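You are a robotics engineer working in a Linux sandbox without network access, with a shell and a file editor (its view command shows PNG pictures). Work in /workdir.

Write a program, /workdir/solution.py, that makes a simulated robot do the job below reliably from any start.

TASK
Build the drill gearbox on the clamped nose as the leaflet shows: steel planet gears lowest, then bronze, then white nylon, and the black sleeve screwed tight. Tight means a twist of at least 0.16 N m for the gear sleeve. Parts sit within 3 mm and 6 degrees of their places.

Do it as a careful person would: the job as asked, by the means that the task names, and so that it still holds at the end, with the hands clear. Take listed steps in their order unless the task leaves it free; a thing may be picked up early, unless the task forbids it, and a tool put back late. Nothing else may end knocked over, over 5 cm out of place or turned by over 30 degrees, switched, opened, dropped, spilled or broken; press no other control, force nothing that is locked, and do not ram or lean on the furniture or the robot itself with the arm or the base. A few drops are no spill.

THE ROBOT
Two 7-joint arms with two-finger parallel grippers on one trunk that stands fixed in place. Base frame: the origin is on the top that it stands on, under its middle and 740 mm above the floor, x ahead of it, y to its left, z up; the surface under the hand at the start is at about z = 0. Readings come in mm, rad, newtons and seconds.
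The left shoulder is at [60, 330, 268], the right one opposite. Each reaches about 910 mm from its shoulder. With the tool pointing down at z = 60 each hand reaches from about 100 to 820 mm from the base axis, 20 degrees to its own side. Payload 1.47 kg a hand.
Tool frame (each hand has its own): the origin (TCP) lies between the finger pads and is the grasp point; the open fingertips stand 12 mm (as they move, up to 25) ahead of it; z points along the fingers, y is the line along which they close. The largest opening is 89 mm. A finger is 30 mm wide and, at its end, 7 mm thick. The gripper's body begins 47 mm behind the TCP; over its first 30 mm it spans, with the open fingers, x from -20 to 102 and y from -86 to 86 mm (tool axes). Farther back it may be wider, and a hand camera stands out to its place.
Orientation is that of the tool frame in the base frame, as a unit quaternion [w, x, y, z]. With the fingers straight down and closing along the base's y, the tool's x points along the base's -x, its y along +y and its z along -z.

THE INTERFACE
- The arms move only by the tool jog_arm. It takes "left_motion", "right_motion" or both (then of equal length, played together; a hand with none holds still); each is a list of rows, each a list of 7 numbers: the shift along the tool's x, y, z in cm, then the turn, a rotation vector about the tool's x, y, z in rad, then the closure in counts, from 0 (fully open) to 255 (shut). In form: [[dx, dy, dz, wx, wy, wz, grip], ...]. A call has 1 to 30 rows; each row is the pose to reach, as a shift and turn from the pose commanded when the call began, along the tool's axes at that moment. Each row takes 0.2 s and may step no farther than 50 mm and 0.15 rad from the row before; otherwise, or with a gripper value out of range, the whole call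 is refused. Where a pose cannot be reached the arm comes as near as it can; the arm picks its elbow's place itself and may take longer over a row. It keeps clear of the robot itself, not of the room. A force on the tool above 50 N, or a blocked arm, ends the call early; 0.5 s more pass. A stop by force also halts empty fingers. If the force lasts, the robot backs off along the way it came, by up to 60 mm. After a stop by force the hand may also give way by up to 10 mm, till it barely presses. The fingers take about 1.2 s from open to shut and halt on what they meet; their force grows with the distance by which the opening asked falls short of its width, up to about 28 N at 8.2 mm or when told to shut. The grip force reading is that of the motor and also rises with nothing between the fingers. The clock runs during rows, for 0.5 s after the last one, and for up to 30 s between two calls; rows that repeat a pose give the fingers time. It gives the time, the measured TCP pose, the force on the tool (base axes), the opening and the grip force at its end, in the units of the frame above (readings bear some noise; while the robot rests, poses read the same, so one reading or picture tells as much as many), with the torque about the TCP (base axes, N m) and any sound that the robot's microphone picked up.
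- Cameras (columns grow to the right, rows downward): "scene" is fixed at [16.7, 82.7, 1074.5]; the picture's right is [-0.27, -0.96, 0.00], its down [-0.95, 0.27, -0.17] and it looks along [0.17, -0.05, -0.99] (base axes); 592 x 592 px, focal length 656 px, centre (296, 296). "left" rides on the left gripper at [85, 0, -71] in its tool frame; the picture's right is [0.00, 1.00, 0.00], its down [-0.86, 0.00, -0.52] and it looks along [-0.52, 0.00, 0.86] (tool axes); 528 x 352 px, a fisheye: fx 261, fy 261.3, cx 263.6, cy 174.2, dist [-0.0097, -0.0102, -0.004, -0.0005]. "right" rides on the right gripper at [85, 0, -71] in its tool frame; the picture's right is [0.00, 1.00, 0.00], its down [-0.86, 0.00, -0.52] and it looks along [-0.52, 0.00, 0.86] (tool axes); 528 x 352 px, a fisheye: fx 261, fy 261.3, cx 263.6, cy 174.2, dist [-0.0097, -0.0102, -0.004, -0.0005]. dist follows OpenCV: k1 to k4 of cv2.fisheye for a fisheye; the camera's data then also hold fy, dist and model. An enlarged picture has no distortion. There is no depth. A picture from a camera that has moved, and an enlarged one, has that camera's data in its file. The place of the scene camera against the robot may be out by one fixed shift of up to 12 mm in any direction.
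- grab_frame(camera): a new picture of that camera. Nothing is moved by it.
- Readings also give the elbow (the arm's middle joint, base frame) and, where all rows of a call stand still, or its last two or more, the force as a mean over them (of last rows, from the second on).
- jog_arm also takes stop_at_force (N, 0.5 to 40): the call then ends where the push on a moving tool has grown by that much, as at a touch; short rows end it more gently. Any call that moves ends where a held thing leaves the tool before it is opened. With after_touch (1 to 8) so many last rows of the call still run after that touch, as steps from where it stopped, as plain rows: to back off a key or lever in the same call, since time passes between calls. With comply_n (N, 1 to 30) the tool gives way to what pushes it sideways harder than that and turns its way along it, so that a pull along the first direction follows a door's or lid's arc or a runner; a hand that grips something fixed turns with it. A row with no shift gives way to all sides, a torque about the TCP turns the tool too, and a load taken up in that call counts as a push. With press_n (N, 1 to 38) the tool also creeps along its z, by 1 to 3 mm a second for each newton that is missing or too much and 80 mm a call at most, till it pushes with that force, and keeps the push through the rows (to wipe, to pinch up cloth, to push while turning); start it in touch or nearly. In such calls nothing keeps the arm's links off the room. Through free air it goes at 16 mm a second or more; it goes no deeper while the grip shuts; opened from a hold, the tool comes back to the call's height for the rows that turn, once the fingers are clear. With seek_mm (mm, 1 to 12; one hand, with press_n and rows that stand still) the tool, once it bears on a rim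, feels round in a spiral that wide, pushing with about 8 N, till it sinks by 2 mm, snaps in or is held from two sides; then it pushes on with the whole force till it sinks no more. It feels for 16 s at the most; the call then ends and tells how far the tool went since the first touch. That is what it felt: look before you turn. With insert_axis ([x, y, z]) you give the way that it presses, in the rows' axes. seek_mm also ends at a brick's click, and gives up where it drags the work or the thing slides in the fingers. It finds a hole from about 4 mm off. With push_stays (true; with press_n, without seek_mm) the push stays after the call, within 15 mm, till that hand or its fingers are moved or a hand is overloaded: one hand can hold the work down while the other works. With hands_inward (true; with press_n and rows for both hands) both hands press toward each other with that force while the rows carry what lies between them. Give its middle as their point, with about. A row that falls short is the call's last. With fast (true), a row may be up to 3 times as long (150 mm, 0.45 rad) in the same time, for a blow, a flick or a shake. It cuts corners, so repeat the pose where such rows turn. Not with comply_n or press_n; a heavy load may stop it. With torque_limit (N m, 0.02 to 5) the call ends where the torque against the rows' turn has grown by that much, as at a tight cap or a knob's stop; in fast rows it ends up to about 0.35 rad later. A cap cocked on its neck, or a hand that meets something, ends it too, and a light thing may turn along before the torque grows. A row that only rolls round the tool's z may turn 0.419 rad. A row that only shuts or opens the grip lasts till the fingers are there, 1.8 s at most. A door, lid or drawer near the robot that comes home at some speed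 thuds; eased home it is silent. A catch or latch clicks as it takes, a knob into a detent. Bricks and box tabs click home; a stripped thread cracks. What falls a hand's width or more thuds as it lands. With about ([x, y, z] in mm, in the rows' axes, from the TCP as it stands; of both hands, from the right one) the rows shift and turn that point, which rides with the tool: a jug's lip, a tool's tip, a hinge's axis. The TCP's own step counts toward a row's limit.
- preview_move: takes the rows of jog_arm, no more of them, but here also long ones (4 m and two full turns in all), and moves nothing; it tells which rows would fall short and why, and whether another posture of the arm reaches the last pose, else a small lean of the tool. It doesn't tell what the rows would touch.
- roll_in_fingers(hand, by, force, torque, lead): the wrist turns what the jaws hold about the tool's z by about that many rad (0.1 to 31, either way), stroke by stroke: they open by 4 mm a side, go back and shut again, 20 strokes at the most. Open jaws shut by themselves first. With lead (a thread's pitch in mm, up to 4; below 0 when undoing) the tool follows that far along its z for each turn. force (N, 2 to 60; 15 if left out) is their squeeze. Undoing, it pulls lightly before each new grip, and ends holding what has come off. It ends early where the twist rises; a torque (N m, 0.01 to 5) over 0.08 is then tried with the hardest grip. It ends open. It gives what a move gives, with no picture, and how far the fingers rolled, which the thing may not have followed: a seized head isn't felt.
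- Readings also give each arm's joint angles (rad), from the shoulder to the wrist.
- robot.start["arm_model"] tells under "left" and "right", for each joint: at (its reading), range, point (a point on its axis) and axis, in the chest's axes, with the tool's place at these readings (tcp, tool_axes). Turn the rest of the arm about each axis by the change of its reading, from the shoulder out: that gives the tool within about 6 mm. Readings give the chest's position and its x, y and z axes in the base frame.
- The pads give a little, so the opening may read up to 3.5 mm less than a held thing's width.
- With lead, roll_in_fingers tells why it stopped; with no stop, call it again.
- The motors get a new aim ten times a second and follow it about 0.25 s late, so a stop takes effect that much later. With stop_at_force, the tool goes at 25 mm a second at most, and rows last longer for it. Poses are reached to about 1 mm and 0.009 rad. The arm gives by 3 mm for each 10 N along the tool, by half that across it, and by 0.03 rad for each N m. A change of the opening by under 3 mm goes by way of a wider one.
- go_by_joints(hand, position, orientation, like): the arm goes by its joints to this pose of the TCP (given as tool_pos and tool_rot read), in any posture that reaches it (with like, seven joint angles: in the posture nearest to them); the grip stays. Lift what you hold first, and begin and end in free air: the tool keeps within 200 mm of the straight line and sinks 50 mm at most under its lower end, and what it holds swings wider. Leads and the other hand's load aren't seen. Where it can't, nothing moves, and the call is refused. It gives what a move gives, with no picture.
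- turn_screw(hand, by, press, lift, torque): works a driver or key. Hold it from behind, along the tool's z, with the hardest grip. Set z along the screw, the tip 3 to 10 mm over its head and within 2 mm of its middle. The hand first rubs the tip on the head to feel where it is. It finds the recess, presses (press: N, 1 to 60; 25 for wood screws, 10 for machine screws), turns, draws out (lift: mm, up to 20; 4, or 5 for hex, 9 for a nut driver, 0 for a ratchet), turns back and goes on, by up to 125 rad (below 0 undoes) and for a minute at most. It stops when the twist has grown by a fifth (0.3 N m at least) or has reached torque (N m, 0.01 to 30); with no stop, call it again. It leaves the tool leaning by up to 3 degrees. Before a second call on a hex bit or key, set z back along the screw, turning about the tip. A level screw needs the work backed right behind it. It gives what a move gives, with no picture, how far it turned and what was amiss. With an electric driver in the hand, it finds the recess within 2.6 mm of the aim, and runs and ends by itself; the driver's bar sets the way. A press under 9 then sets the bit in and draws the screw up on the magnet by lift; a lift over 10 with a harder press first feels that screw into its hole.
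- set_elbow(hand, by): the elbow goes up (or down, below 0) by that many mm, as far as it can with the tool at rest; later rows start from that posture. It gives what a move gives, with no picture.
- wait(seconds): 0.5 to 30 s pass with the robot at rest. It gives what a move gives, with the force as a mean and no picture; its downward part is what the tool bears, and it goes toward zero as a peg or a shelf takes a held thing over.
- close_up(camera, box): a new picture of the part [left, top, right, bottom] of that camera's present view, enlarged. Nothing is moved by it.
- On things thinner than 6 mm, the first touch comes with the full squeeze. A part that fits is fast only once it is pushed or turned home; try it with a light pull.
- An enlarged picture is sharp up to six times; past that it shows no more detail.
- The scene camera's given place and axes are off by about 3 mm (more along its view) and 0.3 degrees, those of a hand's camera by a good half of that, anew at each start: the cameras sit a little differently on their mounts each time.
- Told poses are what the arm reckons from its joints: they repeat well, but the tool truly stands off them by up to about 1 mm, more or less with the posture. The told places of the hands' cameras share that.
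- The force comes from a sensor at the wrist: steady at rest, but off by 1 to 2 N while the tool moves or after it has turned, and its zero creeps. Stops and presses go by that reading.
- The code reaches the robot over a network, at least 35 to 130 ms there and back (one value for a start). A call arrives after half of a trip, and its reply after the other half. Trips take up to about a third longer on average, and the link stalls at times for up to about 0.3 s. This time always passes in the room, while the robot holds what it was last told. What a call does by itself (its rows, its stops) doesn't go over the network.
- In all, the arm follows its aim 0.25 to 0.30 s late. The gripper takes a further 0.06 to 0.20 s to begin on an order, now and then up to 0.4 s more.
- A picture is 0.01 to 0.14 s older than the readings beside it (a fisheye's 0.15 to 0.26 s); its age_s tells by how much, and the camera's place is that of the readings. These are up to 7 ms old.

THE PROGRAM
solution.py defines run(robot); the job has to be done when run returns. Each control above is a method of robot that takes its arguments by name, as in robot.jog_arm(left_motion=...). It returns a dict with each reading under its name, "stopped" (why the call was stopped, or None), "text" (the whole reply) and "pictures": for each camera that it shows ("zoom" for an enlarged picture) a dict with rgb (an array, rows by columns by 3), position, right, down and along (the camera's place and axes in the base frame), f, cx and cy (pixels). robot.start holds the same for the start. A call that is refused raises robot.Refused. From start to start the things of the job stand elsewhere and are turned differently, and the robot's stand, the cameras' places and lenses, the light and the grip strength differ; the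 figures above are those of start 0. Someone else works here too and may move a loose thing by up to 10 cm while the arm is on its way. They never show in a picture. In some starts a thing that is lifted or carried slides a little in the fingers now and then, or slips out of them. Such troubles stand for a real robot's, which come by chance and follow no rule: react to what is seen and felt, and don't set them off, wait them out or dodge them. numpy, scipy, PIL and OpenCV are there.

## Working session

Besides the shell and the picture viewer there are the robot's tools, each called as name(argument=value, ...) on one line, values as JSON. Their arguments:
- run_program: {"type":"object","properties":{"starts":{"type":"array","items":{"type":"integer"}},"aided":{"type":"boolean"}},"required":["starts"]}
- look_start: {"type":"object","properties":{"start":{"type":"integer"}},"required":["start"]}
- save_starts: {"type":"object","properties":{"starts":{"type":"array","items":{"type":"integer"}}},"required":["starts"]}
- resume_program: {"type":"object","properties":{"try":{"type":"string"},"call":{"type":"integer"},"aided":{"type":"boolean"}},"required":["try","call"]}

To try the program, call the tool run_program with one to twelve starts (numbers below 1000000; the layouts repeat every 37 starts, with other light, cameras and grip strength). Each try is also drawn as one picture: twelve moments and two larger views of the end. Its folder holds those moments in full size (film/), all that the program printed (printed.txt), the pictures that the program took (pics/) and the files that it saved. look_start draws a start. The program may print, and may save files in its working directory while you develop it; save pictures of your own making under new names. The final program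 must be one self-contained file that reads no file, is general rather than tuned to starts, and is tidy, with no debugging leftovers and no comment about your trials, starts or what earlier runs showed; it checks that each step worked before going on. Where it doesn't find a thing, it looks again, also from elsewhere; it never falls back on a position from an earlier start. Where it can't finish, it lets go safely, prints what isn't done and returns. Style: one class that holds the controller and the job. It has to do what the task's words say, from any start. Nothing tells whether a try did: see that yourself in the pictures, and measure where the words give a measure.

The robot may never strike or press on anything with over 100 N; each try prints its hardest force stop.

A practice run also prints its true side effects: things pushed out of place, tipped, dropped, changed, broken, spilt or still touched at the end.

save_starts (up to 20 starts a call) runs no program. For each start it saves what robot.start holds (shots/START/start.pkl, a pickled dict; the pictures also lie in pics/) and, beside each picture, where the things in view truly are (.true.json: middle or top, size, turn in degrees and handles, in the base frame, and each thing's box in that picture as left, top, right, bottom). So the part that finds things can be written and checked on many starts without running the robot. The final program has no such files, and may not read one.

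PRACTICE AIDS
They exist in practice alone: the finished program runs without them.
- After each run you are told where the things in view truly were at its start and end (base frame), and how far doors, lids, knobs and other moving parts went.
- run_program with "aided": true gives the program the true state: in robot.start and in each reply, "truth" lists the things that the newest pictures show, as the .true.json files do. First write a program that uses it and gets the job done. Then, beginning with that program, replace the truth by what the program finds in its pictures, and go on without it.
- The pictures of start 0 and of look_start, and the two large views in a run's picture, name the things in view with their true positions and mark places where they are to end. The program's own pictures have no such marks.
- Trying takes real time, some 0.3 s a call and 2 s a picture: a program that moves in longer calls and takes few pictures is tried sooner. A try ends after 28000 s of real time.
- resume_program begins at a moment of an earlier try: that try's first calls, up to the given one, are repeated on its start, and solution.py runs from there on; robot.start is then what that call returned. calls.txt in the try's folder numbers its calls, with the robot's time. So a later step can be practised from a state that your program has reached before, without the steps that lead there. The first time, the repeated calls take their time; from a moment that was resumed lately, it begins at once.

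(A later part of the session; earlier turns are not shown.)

run_program(starts=[4,10,14,16,20,28])

```text
start 4: the program ran to its end; ended at 1006 s after 553 calls; force stops 0; side effects: none; picture: runs/044_start4/film.png
truly, at the start (base frame, mm): output spindle middle [165.0, -244.0, 27.0], turned 109.0 degrees; steel planet gear middle [113.0, 31.0, 5.0], turned -101.0 degrees; steel planet gear middle [276.0, -24.0, 5.0], turned -26.0 degrees; steel planet gear middle [292.0, 124.0, 5.0], turned -40.0 degrees; planet carrier middle [260.0, -193.0, 23.0], turned 126.0 degrees; bronze planet gear middle [412.0, 25.0, 5.0], turned 39.0 degrees; bronze planet gear middle [327.0, 63.0, 5.0], turned -52.0 degrees; bronze planet gear middle [304.0, 200.0, 5.0], turned -121.0 degrees; planet carrier middle [133.0, -30.0, 11.0], turned -52.0 degrees; nylon planet gear middle [190.0, 117.0, 5.0], turned 102.0 degrees; nylon planet gear middle [240.0, -62.0, 5.0], turned 80.0 degrees; nylon planet gear middle [408.0, 98.0, 5.0], turned -162.0 degrees; ring gear middle [234.0, 295.0, 22.0], turned 15.0 degrees; thrust washer middle [318.0, -122.0, 27.0], turned 90.0 degrees; drill motor middle [349.0, 147.0, 38.0], turned -84.0 degrees; gear sleeve middle [326.0, 295.0, 29.0], turned 56.0 degrees
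truly, at the end (base frame, mm): steel planet gear middle [227.0, 41.0, 71.0], turned 98.0 degrees; steel planet gear middle [207.0, 30.0, 71.0], turned -33.0 degrees; steel planet gear middle [227.0, 18.0, 71.0], turned 32.0 degrees; bronze planet gear middle [207.0, 34.0, 84.0], turned 66.0 degrees; bronze planet gear middle [229.0, 39.0, 84.0], turned -64.0 degrees; bronze planet gear middle [223.0, 17.0, 84.0], turned -118.0 degrees; planet carrier middle [220.0, 30.0, 91.0], turned -62.0 degrees; nylon planet gear middle [227.0, 42.0, 97.0], turned 138.0 degrees; nylon planet gear middle [226.0, 19.0, 97.0], turned 63.0 degrees; nylon planet gear middle [207.0, 31.0, 97.0], turned 110.0 degrees; ring gear middle [220.0, 30.0, 84.0], turned -8.0 degrees; thrust washer middle [220.0, 31.0, 104.0], turned 120.0 degrees; drill motor middle [221.0, 30.0, 132.0], turned -75.0 degrees; gear sleeve middle [220.0, 30.0, 83.0], turned 57.0 degrees; thumb nut middle [200.0, -546.0, 139.0], turned -90.0 degrees; end bracket middle [200.0, -510.0, 129.0], turned -90.0 degrees
Trying again: the fingers didn't close on the gear.
The gearbox is built and its sleeve is tight.

start 10: the program ran to its end; ended at 921 s after 491 calls; force stops 0; side effects: none; picture: runs/044_start10/film.png
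truly, at the start (base frame, mm): output spindle middle [238.0, 1.0, 14.0], turned -73.0 degrees; steel planet gear middle [315.0, 16.0, 5.0], turned 56.0 degrees; steel planet gear middle [89.0, 243.0, 5.0], turned 2.0 degrees; steel planet gear middle [307.0, 139.0, 5.0], turned -91.0 degrees; planet carrier middle [124.0, 86.0, 11.0], turned -24.0 degrees; bronze planet gear middle [115.0, 187.0, 5.0], turned -141.0 degrees; bronze planet gear middle [260.0, 177.0, 5.0], turned -109.0 degrees; bronze planet gear middle [213.0, 171.0, 5.0], turned -36.0 degrees; planet carrier middle [389.0, 63.0, 11.0], turned -179.0 degrees; nylon planet gear middle [270.0, 9.0, 5.0], turned -14.0 degrees; nylon planet gear middle [235.0, 283.0, 5.0], turned 123.0 degrees; nylon planet gear middle [293.0, 252.0, 5.0], turned -48.0 degrees; ring gear middle [395.0, 183.0, 22.0], turned -126.0 degrees; thrust washer middle [277.0, -75.0, 27.0], turned 89.0 degrees; drill motor middle [105.0, -151.0, 38.0], turned -92.0 degrees; gear sleeve middle [319.0, 323.0, 29.0], turned -23.0 degrees
truly, at the end (base frame, mm): output spindle middle [220.0, 80.0, 49.0], turned -138.0 degrees; steel planet gear middle [217.0, 93.0, 71.0], turned 159.0 degrees; steel planet gear middle [210.0, 72.0, 71.0], turned 104.0 degrees; steel planet gear middle [233.0, 76.0, 71.0], turned 174.0 degrees; planet carrier middle [221.0, 81.0, 91.0], turned -74.0 degrees; bronze planet gear middle [221.0, 68.0, 84.0], turned 26.0 degrees; bronze planet gear middle [209.0, 87.0, 84.0], turned -131.0 degrees; bronze planet gear middle [232.0, 88.0, 84.0], turned 88.0 degrees; planet carrier middle [221.0, 81.0, 78.0], turned 151.0 degrees; nylon planet gear middle [270.0, 9.0, 5.0], turned -14.0 degrees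; nylon planet gear middle [235.0, 283.0, 5.0], turned 123.0 degrees; nylon planet gear middle [293.0, 252.0, 5.0], turned -48.0 degrees; ring gear middle [348.0, 145.0, 22.0], turned -11.0 degrees; thrust washer middle [277.0, -75.0, 27.0], turned 89.0 degrees; drill motor middle [105.0, -151.0, 38.0], turned -92.0 degrees; gear sleeve middle [319.0, 323.0, 29.0], turned -23.0 degrees
Trying again: no spindle is to be found.
Trying again: there is no free way for the hand.
Trying again: there is no free way for the hand.
Trying again: there is no free way for the hand.
Trying again: there is no free way for the hand.
Trying again: there is no free way for the hand.
Trying again: there is no free way for the hand.
Trying again: there is no free way for the hand.
Trying again: there is no free way for the hand.
Trying again: there is no free way for the hand.
Trying again: there is no free way for the hand.
Trying again: there is no free way for the hand.
Trying again: there is no free way for the hand.
Trying again: there is no free way for the hand.
Not done (too many tries failed): nylon gear, nylon gear, nylon gear, ring, washer, motor, sleeve, tightening the sleeve.
The hands aren't clear: there is no free way for the hand.

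start 14: the program ran to its end; ended at 1352 s after 598 calls; force stops 13, the hardest at 76 N; side effects: none; picture: runs/044_start14/film.png
truly, at the start (base frame, mm): output spindle middle [154.0, -93.0, 27.0], turned 167.0 degrees; steel planet gear middle [235.0, -316.0, 5.0], turned -5.0 degrees; steel planet gear middle [351.0, 59.0, 5.0], turned -48.0 degrees; steel planet gear middle [346.0, -149.0, 5.0], turned -139.0 degrees; planet carrier middle [362.0, -447.0, 23.0], turned 87.0 degrees; bronze planet gear middle [78.0, -255.0, 5.0], turned -179.0 degrees; bronze planet gear middle [387.0, -94.0, 5.0], turned 41.0 degrees; bronze planet gear middle [271.0, -269.0, 5.0], turned 163.0 degrees; planet carrier middle [104.0, -423.0, 11.0], turned -63.0 degrees; nylon planet gear middle [394.0, -251.0, 5.0], turned -159.0 degrees; nylon planet gear middle [201.0, -314.0, 5.0], turned -58.0 degrees; nylon planet gear middle [280.0, -36.0, 5.0], turned -175.0 degrees; ring gear middle [267.0, -108.0, 22.0], turned -8.0 degrees; thrust washer middle [290.0, -382.0, 27.0], turned 97.0 degrees; drill motor middle [102.0, -199.0, 38.0], turned 3.0 degrees; gear sleeve middle [165.0, 100.0, 29.0], turned 120.0 degrees
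truly, at the end (base frame, mm): output spindle middle [220.0, -220.0, 49.0], turned -104.0 degrees; steel planet gear middle [233.0, -216.0, 71.0], turned -68.0 degrees; steel planet gear middle [217.0, -233.0, 71.0], turned 4.0 degrees; steel planet gear middle [211.0, -211.0, 71.0], turned -145.0 degrees; planet carrier middle [221.0, -220.0, 78.0], turned 88.0 degrees; bronze planet gear middle [209.0, -226.0, 84.0], turned 145.0 degrees; bronze planet gear middle [232.0, -227.0, 84.0], turned 80.0 degrees; bronze planet gear middle [221.0, -207.0, 84.0], turned -88.0 degrees; planet carrier middle [221.0, -220.0, 91.0], turned -31.0 degrees; nylon planet gear middle [222.0, -207.0, 97.0], turned 85.0 degrees; nylon planet gear middle [209.0, -226.0, 97.0], turned -51.0 degrees; nylon planet gear middle [232.0, -227.0, 97.0], turned 51.0 degrees; ring gear middle [220.0, -220.0, 84.0], turned -35.0 degrees; thrust washer middle [221.0, -220.0, 104.0], turned 96.0 degrees; drill motor middle [220.0, -220.0, 132.0], turned -22.0 degrees; gear sleeve middle [220.0, -220.0, 83.0], turned 72.0 degrees
 the measured one).
Trying again: the hand was stopped on its way (stopped in row 3 (left hand): the force on the tool passed its limit at 76 N (the readings are from after the stop); the commanded pose is now the measured one).
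Trying again: the hand was stopped on its way (stopped in row 3 (left hand): the force on the tool passed its limit at 54 N (the readings are from after the stop); the commanded pose is now the measured one).
Trying again: the fingers didn't close on the gear.
Trying again: the gear isn't where it was.
Trying again: the ring doesn't go in.
Trying again: the hand was stopped on its way (stopped in row 27 (left hand): the force on the tool passed its limit at 56 N (the readings are from after the stop); the commanded pose is now the measured one).
Trying again: the hand was stopped on its way (stopped in row 28 (left hand): the force on the tool passed its limit at 54 N (the readings are from after the stop); the commanded pose is now the measured one).
Trying again: the hand was stopped on its way (stopped in row 3 (left hand): the force on the tool passed its limit at 66 N (the readings are from after the stop); the commanded pose is now the measured one).
Trying again: the hand was stopped on its way (stopped in row 3 (left hand): the force on the tool passed its limit at 73 N (the readings are from after the stop); the commanded pose is now the measured one).
Trying again: the hand was stopped on its way (stopped in row 3 (left hand): the force on the tool passed its limit at 58 N (the readings are from after the stop); the commanded pose is now the measured one).
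Trying again: the hand was stopped on its way (stopped in row 3 (left hand): the force on the tool passed its limit at 54 N (the readings are from after the stop); the commanded pose is now the measured one).
Trying again: the hand was stopped on its way (stopped in row 3 (left hand): the force on the tool passed its limit at 76 N (the readings are from after the stop); the commanded pose is now the measured one).
Trying again: the hand was stopped on its way (stopped in row 3 (left hand): the force on the tool passed its limit at 62 N (the readings are from after the stop); the commanded pose is now the measured one).
Trying again: the hand was stopped on its way (stopped in row 3 (left hand): the force on the tool passed its limit at 52 N (the readings are from after the stop); the commanded pose is now the measured one).
The gearbox is built and its sleeve is tight.

start 16: the program ran to its end; ended at 1106 s after 640 calls; force stops 0; side effects: none; picture: runs/044_start16/film.png
truly, at the start (base frame, mm): output spindle middle [378.0, -107.0, 13.0], turned 159.0 degrees; steel planet gear middle [124.0, 164.0, 5.0], turned -79.0 degrees; steel planet gear middle [157.0, 144.0, 5.0], turned -147.0 degrees; steel planet gear middle [258.0, 80.0, 5.0], turned -170.0 degrees; planet carrier middle [330.0, -27.0, 11.0], turned 75.0 degrees; bronze planet gear middle [40.0, -93.0, 5.0], turned 89.0 degrees; bronze planet gear middle [139.0, 29.0, 5.0], turned 49.0 degrees; bronze planet gear middle [421.0, 50.0, 5.0], turned 164.0 degrees; planet carrier middle [261.0, -92.0, 11.0], turned -177.0 degrees; nylon planet gear middle [146.0, -54.0, 5.0], turned -61.0 degrees; nylon planet gear middle [58.0, -46.0, 5.0], turned -13.0 degrees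; nylon planet gear middle [205.0, 208.0, 5.0], turned 28.0 degrees; ring gear middle [363.0, 159.0, 22.0], turned 68.0 degrees; thrust washer middle [300.0, -170.0, 27.0], turned 93.0 degrees; drill motor middle [117.0, -186.0, 38.0], turned 97.0 degrees; gear sleeve middle [381.0, 261.0, 29.0], turned -83.0 degrees
truly, at the end (base frame, mm): output spindle middle [220.0, -20.0, 49.0], turned 4.0 degrees; steel planet gear middle [213.0, -9.0, 71.0], turned -62.0 degrees; steel planet gear middle [214.0, -32.0, 71.0], turned -65.0 degrees; steel planet gear middle [233.0, -19.0, 71.0], turned 2.0 degrees; planet carrier middle [221.0, -21.0, 91.0], turned 61.0 degrees; bronze planet gear middle [209.0, -25.0, 84.0], turned -96.0 degrees; bronze planet gear middle [224.0, -9.0, 84.0], turned 161.0 degrees; planet carrier middle [221.0, -21.0, 78.0], turned -164.0 degrees; nylon planet gear middle [208.0, -21.0, 97.0], turned -40.0 degrees; nylon planet gear middle [113.0, -45.0, 7.0], turned -16.0 degrees; nylon planet gear middle [228.0, -32.0, 97.0], turned 27.0 degrees; ring gear middle [284.0, 109.0, 22.0], turned 76.0 degrees; thrust washer middle [300.0, -170.0, 27.0], turned 93.0 degrees; drill motor middle [117.0, -186.0, 38.0], turned 97.0 degrees; gear sleeve middle [381.0, 261.0, 29.0], turned -83.0 degrees; thumb nut middle [200.0, -596.0, 139.0], turned -90.0 degrees
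Trying again: the gear isn't where it was.
Trying again: the gear isn't where it was.
Trying again: the gear can't be reached.
Trying again: the gear can't be reached.
Trying again: the gear can't be reached.
Trying again: the gear can't be reached.
Trying again: the gear can't be reached.
Trying again: the gear can't be reached.
Trying again: the gear can't be reached.
Trying again: the gear can't be reached.
Trying again: the gear can't be reached.
Trying again: the gear can't be reached.
Not done (too many tries failed): nylon gear, ring, washer, motor, sleeve, tightening the sleeve.

start 20: the program ran to its end; ended at 1978 s after 1000 calls; force stops 0; side effects: none; picture: runs/044_start20/film.png
truly, at the start (base frame, mm): output spindle middle [139.0, -197.0, 27.0], turned -111.0 degrees; steel planet gear middle [108.0, -171.0, 5.0], turned 108.0 degrees; steel planet gear middle [301.0, -129.0, 5.0], turned -160.0 degrees; steel planet gear middle [332.0, 105.0, 5.0], turned -174.0 degrees; planet carrier middle [375.0, -182.0, 11.0], turned 159.0 degrees; bronze planet gear middle [230.0, 188.0, 5.0], turned 167.0 degrees; bronze planet gear middle [94.0, -15.0, 5.0], turned 25.0 degrees; bronze planet gear middle [130.0, -281.0, 5.0], turned 96.0 degrees; planet carrier middle [349.0, -364.0, 11.0], turned 166.0 degrees; nylon planet gear middle [328.0, -80.0, 5.0], turned -8.0 degrees; nylon planet gear middle [160.0, -59.0, 5.0], turned -49.0 degrees; nylon planet gear middle [354.0, 44.0, 5.0], turned -113.0 degrees; ring gear middle [257.0, -14.0, 22.0], turned -119.0 degrees; thrust washer middle [266.0, -243.0, 27.0], turned 94.0 degrees; drill motor middle [442.0, -253.0, 21.0], turned 102.0 degrees; gear sleeve middle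 [133.0, 128.0, 29.0], turned -64.0 degrees
truly, at the end (base frame, mm): output spindle middle [220.0, -120.0, 49.0], turned -89.0 degrees; steel planet gear middle [208.0, -114.0, 71.0], turned 11.0 degrees; steel planet gear middle [220.0, -133.0, 71.0], turned -173.0 degrees; steel planet gear middle [231.0, -114.0, 71.0], turned 31.0 degrees; planet carrier middle [220.0, -121.0, 78.0], turned 137.0 degrees; bronze planet gear middle [210.0, -111.0, 84.0], turned 75.0 degrees; bronze planet gear middle [217.0, -133.0, 84.0], turned 108.0 degrees; bronze planet gear middle [130.0, -281.0, 5.0], turned 96.0 degrees; planet carrier middle [349.0, -364.0, 11.0], turned 166.0 degrees; nylon planet gear middle [328.0, -80.0, 5.0], turned -8.0 degrees; nylon planet gear middle [160.0, -59.0, 5.0], turned -49.0 degrees; nylon planet gear middle [354.0, 44.0, 5.0], turned -113.0 degrees; ring gear middle [260.0, 94.0, 22.0], turned 155.0 degrees; thrust washer middle [267.0, -242.0, 27.0], turned 94.0 degrees; drill motor middle [442.0, -253.0, 21.0], turned 102.0 degrees; gear sleeve middle [133.0, 128.0, 29.0], turned -64.0 degrees
Trying again: the fingers didn't close on the gear.
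Trying again: the gear isn't where it was.
Trying again: the ring doesn't go in.
Trying again: the ring doesn't go in.
Trying again: the ring doesn't go in.
Trying again: the ring doesn't go in.
Trying again: the ring doesn't go in.
Trying again: the ring doesn't go in.
Trying again: there is no free way for the hand.
Trying again: there is no free way for the hand.
Trying again: there is no free way for the hand.
Trying again: the ring doesn't go in.
Trying again: the ring doesn't go in.
Trying again: the ring doesn't go in.
Not done (too many tries failed): bronze gear, carrier, nylon gear, nylon gear, nylon gear, ring, washer, motor, sleeve, tightening the sleeve.

start 28: the program ran to its end; ended at 1040 s after 592 calls; force stops 0; side effects: none; picture: runs/044_start28/film.png
truly, at the start (base frame, mm): output spindle middle [143.0, -103.0, 13.0], turned 97.0 degrees; steel planet gear middle [347.0, 39.0, 5.0], turned -131.0 degrees; steel planet gear middle [71.0, -104.0, 5.0], turned 1.0 degrees; steel planet gear middle [297.0, 5.0, 5.0], turned 25.0 degrees; planet carrier middle [141.0, -240.0, 11.0], turned 7.0 degrees; bronze planet gear middle [280.0, 202.0, 5.0], turned -67.0 degrees; bronze planet gear middle [362.0, -59.0, 5.0], turned -123.0 degrees; bronze planet gear middle [37.0, 65.0, 5.0], turned 103.0 degrees; planet carrier middle [115.0, -168.0, 11.0], turned 146.0 degrees; nylon planet gear middle [187.0, 125.0, 5.0], turned -169.0 degrees; nylon planet gear middle [373.0, 155.0, 5.0], turned -13.0 degrees; nylon planet gear middle [89.0, 179.0, 5.0], turned 37.0 degrees; ring gear middle [225.0, 216.0, 22.0], turned 103.0 degrees; thrust washer middle [284.0, -120.0, 27.0], turned 91.0 degrees; drill motor middle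 [109.0, 22.0, 22.0], turned -71.0 degrees; gear sleeve middle [332.0, 311.0, 29.0], turned -72.0 degrees
truly, at the end (base frame, mm): output spindle middle [220.0, 30.0, 49.0], turned 152.0 degrees; steel planet gear middle [231.0, 37.0, 71.0], turned 101.0 degrees; steel planet gear middle [221.0, 17.0, 71.0], turned 94.0 degrees; bronze planet gear middle [211.0, 40.0, 84.0], turned -116.0 degrees; bronze planet gear middle [217.0, 18.0, 84.0], turned 28.0 degrees; nylon planet gear middle [217.0, 18.0, 97.0], turned -143.0 degrees; nylon planet gear middle [211.0, 40.0, 97.0], turned -112.0 degrees; ring gear middle [221.0, 30.0, 84.0], turned 164.0 degrees; thrust washer middle [220.0, 31.0, 104.0], turned 106.0 degrees; drill motor middle [220.0, 30.0, 132.0], turned 52.0 degrees; gear sleeve middle [220.0, 30.0, 83.0], turned -74.0 degrees; thumb nut middle [200.0, -546.0, 139.0], turned -90.0 degrees; end bracket middle [200.0, -510.0, 129.0], turned -90.0 degrees; thumb nut middle [200.0, -474.0, 139.0], turned -90.0 degrees; new armature middle [210.0, -665.0, 70.0], turned 90.0 degrees; burnt armature middle [200.0, -510.0, 75.0], turned 90.0 degrees
The gearbox is built and its sleeve is tight.
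```

```bash
cd /workdir; grep -n -E "passed its limit|^STEP|^plan|SETBACK|^insert" runs/044_start14/log.txt | sed -n '/bronze/,$p' | sed 's/(the readings are.*//; s/the force on the tool passed its limit/LIMIT/' | cut -c1-210 | head -70
```

```text
247:STEP ('gear', 'bronze') 
248:plan gear [271.8 -267.1 0.1|tilt 0.5 yaw 9] 19.3s ('left', 'cost 0.93', '[280.2 -267.3 28.7|tilt 0.5 yaw 180]', 23.0)
257:plan gear [271.9 -267.8 0.0|tilt 0.1 yaw 9] 12.9s ('left', 'cost 0.47', '[280.4 -267.8 28.6|tilt 0.1 yaw -180]', 23.0)
268:insert gear release 2.5 height 2.61 [8.7 0.0 29.1|tilt 179.6 yaw 171]
276:STEP ('gear', 'bronze') 
277:plan gear [79.0 -255.0 0.1|tilt 0.4 yaw 8] 1.1s None
278:plan gear [388.3 -93.9 0.0|tilt 0.1 yaw 8] 22.7s ('left', 'cost 0.82', '[391.2 -99.1 28.6|tilt 0.1 yaw -60]', 23.0)
284:plan gear [386.9 -93.1 0.0|tilt 0.0 yaw 8] 23.3s ('left', 'cost 0.78', '[388.5 -98.9 28.6|tilt 0.0 yaw -75]', 23.0)
292:SETBACK the fingers didn't close on the gear
293:plan gear [79.0 -255.0 0.1|tilt 0.4 yaw 8] 0.7s None
294:plan gear [386.9 -93.1 0.0|tilt 0.0 yaw 8] 18.4s ('left', 'cost 0.80', '[386.9 -99.1 28.6|tilt 0.0 yaw -90]', 23.0)
299:SETBACK the gear isn't where it was
300:plan gear [79.0 -255.0 0.1|tilt 0.4 yaw 8] 0.5s None
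301:plan gear [329.3 -129.5 0.0|tilt 0.4 yaw 4] 19.5s ('left', 'cost 0.79', '[327.8 -135.5 28.6|tilt 0.4 yaw -105]', 23.0)
307:plan gear [330.2 -128.9 0.0|tilt 0.1 yaw 4] 19.4s ('left', 'cost 0.81', '[328.6 -134.7 28.6|tilt 0.1 yaw -105]', 23.0)
318:insert gear release 5.0 height 4.51 [-6.2 0.4 28.2|tilt 179.9 yaw -109]
326:STEP ('gear', 'bronze') 
327:plan gear [79.0 -255.0 0.1|tilt 0.4 yaw 8] 0.8s None
328:plan gear [79.0 -255.0 0.1|tilt 0.4 yaw 8] 0.8s None
329:plan gear [79.0 -255.0 0.1|tilt 0.4 yaw 8] 0.8s None
330:plan ring [267.8 -107.3 0.1|tilt 0.1 yaw 4] 36.6s None
331:plan motor [102.3 -198.3 0.0|tilt 0.2 yaw -3] 1.4s ('left', 'cost 0.94', '[107.9 -195.0 61.6|tilt 29.8 yaw 30]', 47.0)
335:plan motor [102.3 -198.3 0.0|tilt 0.2 yaw -3] 0.6s ('left', 'cost 0.86', '[107.9 -195.0 61.6|tilt 29.8 yaw 30]', 47.0)
339:plan motor [100.6 -199.0 0.1|tilt 0.2 yaw 0] 1.1s ('left', 'cost 0.86', '[106.1 -195.8 61.6|tilt 29.8 yaw 30]', 47.0)
350:plan gear [78.9 -255.0 0.0|tilt 0.0 yaw 0] 0.5s None
351:plan gear [78.9 -255.0 0.0|tilt 0.0 yaw 0] 0.7s None
352:plan gear [78.9 -255.0 0.0|tilt 0.0 yaw 0] 0.4s None
353:plan ring [267.8 -107.3 0.1|tilt 0.1 yaw 4] 24.2s ('right', 'cost 2.66', '[283.6 -103.0 38.5|tilt 29.9 yaw 15]', 58.0)
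361:plan ring [267.8 -107.3 0.1|tilt 0.1 yaw 4] 25.3s ('right', 'cost 2.31', '[284.1 -107.3 38.5|tilt 29.9 yaw 0]', 58.0)
366:plan ring [267.8 -107.0 0.2|tilt 0.1 yaw 4] 27.5s ('right', 'cost 2.32', '[283.6 -111.2 38.7|tilt 29.9 yaw -15]', 58.0)
379:insert ring release 1.5 height 7.36 [6.9 -0.5 40.8|tilt 149.1 yaw -20]
385:insert ring release 1.5 height 3.12 [6.6 -0.3 40.7|tilt 150.5 yaw -20]
391:insert ring release 1.5 height 4.94 [6.6 -0.4 40.7|tilt 150.6 yaw -19]
397:insert ring release 1.5 height 10.02 [6.9 -0.4 40.7|tilt 150.6 yaw -19]
403:insert ring release 1.5 height 4.82 [0.9 -0.8 43.7|tilt 163.7 yaw -20]
409:insert ring release 1.5 height 42.46 [-6.4 -0.5 46.3|tilt 176.8 yaw -14]
415:insert ring release 1.5 height 43.14 [-6.2 -0.9 45.5|tilt 177.7 yaw -15]
421:insert ring release 1.5 height 43.17 [-6.2 -0.7 45.2|tilt 177.7 yaw -14]
423:SETBACK the ring doesn't go in
431:plan gear [84.0 -240.5 0.0|tilt 0.0 yaw 0] 0.3s None
432:plan gear [84.0 -240.5 0.0|tilt 0.0 yaw 0] 0.3s None
433:plan gear [84.0 -240.5 0.0|tilt 0.0 yaw 0] 0.3s None
434:plan ring [348.9 -147.5 -0.2|tilt 0.4 yaw -15] 13.4s ('right', 'cost 1.57', '[345.6 -158.9 41.0|tilt 30.2 yaw -105]', 58.0)
441:plan ring [347.4 -146.8 0.0|tilt 0.4 yaw -18] 13.2s ('right', 'cost 1.54', '[344.5 -157.8 41.3|tilt 29.6 yaw -105]', 58.0)
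453:insert ring release 1.5 height 1.24 [13.0 -0.2 40.2|tilt 149.2 yaw -87]
462:plan gear [72.6 -204.2 0.0|tilt 0.0 yaw 0] 0.3s ('left', 'cost 1.82', '[73.4 -203.8 31.4|tilt 30.0 yaw 30]', 23.0)
474:plan gear [73.9 -206.4 0.0|tilt 0.1 yaw 1] 0.4s ('left', 'cost 1.23', '[73.9 -206.5 29.4|tilt 15.1 yaw 75]', 23.0)
478:plan gear [74.3 -206.4 0.0|tilt 0.1 yaw 1] 0.4s ('left', 'cost 1.24', '[74.3 -206.5 29.4|tilt 15.1 yaw 75]', 23.0)
489:insert gear release 2.5 height 2.05 [8.1 0.4 27.9|tilt 164.9 yaw 75]
497:STEP ('carrier', None) 
498:plan carrier [104.7 -423.1 0.1|tilt 0.6 yaw 57] 0.3s None
499:plan carrier [104.7 -423.1 0.1|tilt 0.6 yaw 57] 0.3s None
500:plan carrier [104.7 -423.1 0.1|tilt 0.6 yaw 57] 0.3s None
501:plan carrier [104.7 -423.1 0.1|tilt 0.6 yaw 57] 0.4s ('right', 'cost 1.81', '[107.4 -427.6 31.9|tilt 30.6 yaw -60]', 47.0)
503:  #394 jog_ l n30 2.3s [472.0 469.1 283.3|tilt 9.6 yaw 43] F [-1.7, -2.2, 0.0] Tz 0.0 w 28.0 0.1 q3 -1.00 q6 1.27 ['stops so far: 5, the hardest at 76 N', 'stopped in row 27 : LIMIT at 56 N 
504:SETBACK the hand was stopped on its way (stopped in row 27 (left hand): LIMIT at 56 N 
505:plan carrier [104.7 -423.1 0.1|tilt 0.6 yaw 57] 0.2s None
506:plan carrier [104.7 -423.1 0.1|tilt 0.6 yaw 57] 0.2s None
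507:plan carrier [104.7 -423.1 0.1|tilt 0.6 yaw 57] 0.3s None
508:plan carrier [104.7 -423.1 0.1|tilt 0.6 yaw 57] 0.4s ('right', 'cost 1.81', '[107.4 -427.6 31.9|tilt 30.6 yaw -60]', 47.0)
517:plan carrier [104.0 -422.7 0.1|tilt 0.2 yaw 57] 0.3s ('right', 'cost 1.62', '[106.5 -427.1 31.9|tilt 30.2 yaw -60]', 47.0)
528:insert carrier release 1.5714285714285714 height 2.09 [11.8 -1.3 29.9|tilt 149.1 yaw -113]
535:STEP ('gear', 'nylon') 
536:plan gear [201.5 -312.6 0.1|tilt 0.5 yaw 9] 0.4s ('left', 'cost 1.25', '[201.2 -312.8 29.5|tilt 14.6 yaw 15]', 23.0)
545:plan gear [200.5 -313.6 0.0|tilt 0.1 yaw 9] 0.3s ('left', 'cost 0.76', '[200.4 -313.7 29.4|tilt 15.1 yaw 15]', 23.0)
556:insert gear release 2.5 height 2.43 [7.4 0.3 28.2|tilt 164.6 yaw 6]
564:STEP ('gear', 'nylon') 
565:plan gear [394.1 -250.2 0.0|tilt 0.2 yaw 8] 2.4s ('left', 'cost 0.29', '[388.2 -251.8 28.6|tilt 0.2 yaw 15]', 23.0)
571:plan gear [393.1 -250.8 0.0|tilt 0.1 yaw 8] 2.4s ('left', 'cost 0.27', '[387.4 -252.3 28.6|tilt 0.1 yaw 15]', 23.0)
582:insert gear release 2.5 height 2.04 [6.0 0.1 28.5|tilt 179.8 yaw 7]
```

```bash
cd /workdir && ls && wc -l src/*.py && ls runs | tail -12
```

```text
__pycache__
build.sh
core.py
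dev
mont.py
pics
py
runs
shots
solution.py
src
start0
tools_show.py
tools_truth.py
   117 src/1_geometry.py
   178 src/2_shapes.py
   123 src/3_arm.py
   272 src/4_vision.py
    34 src/5_constants.py
   319 src/6_controller.py
   352 src/7_planner.py
   262 src/8_survey.py
   264 src/9_job.py
  1921 total
043_start18
043_start21
043_start24
043_start4
043_start5
043_start6
044_start10
044_start14
044_start16
044_start20
044_start28
044_start4
```

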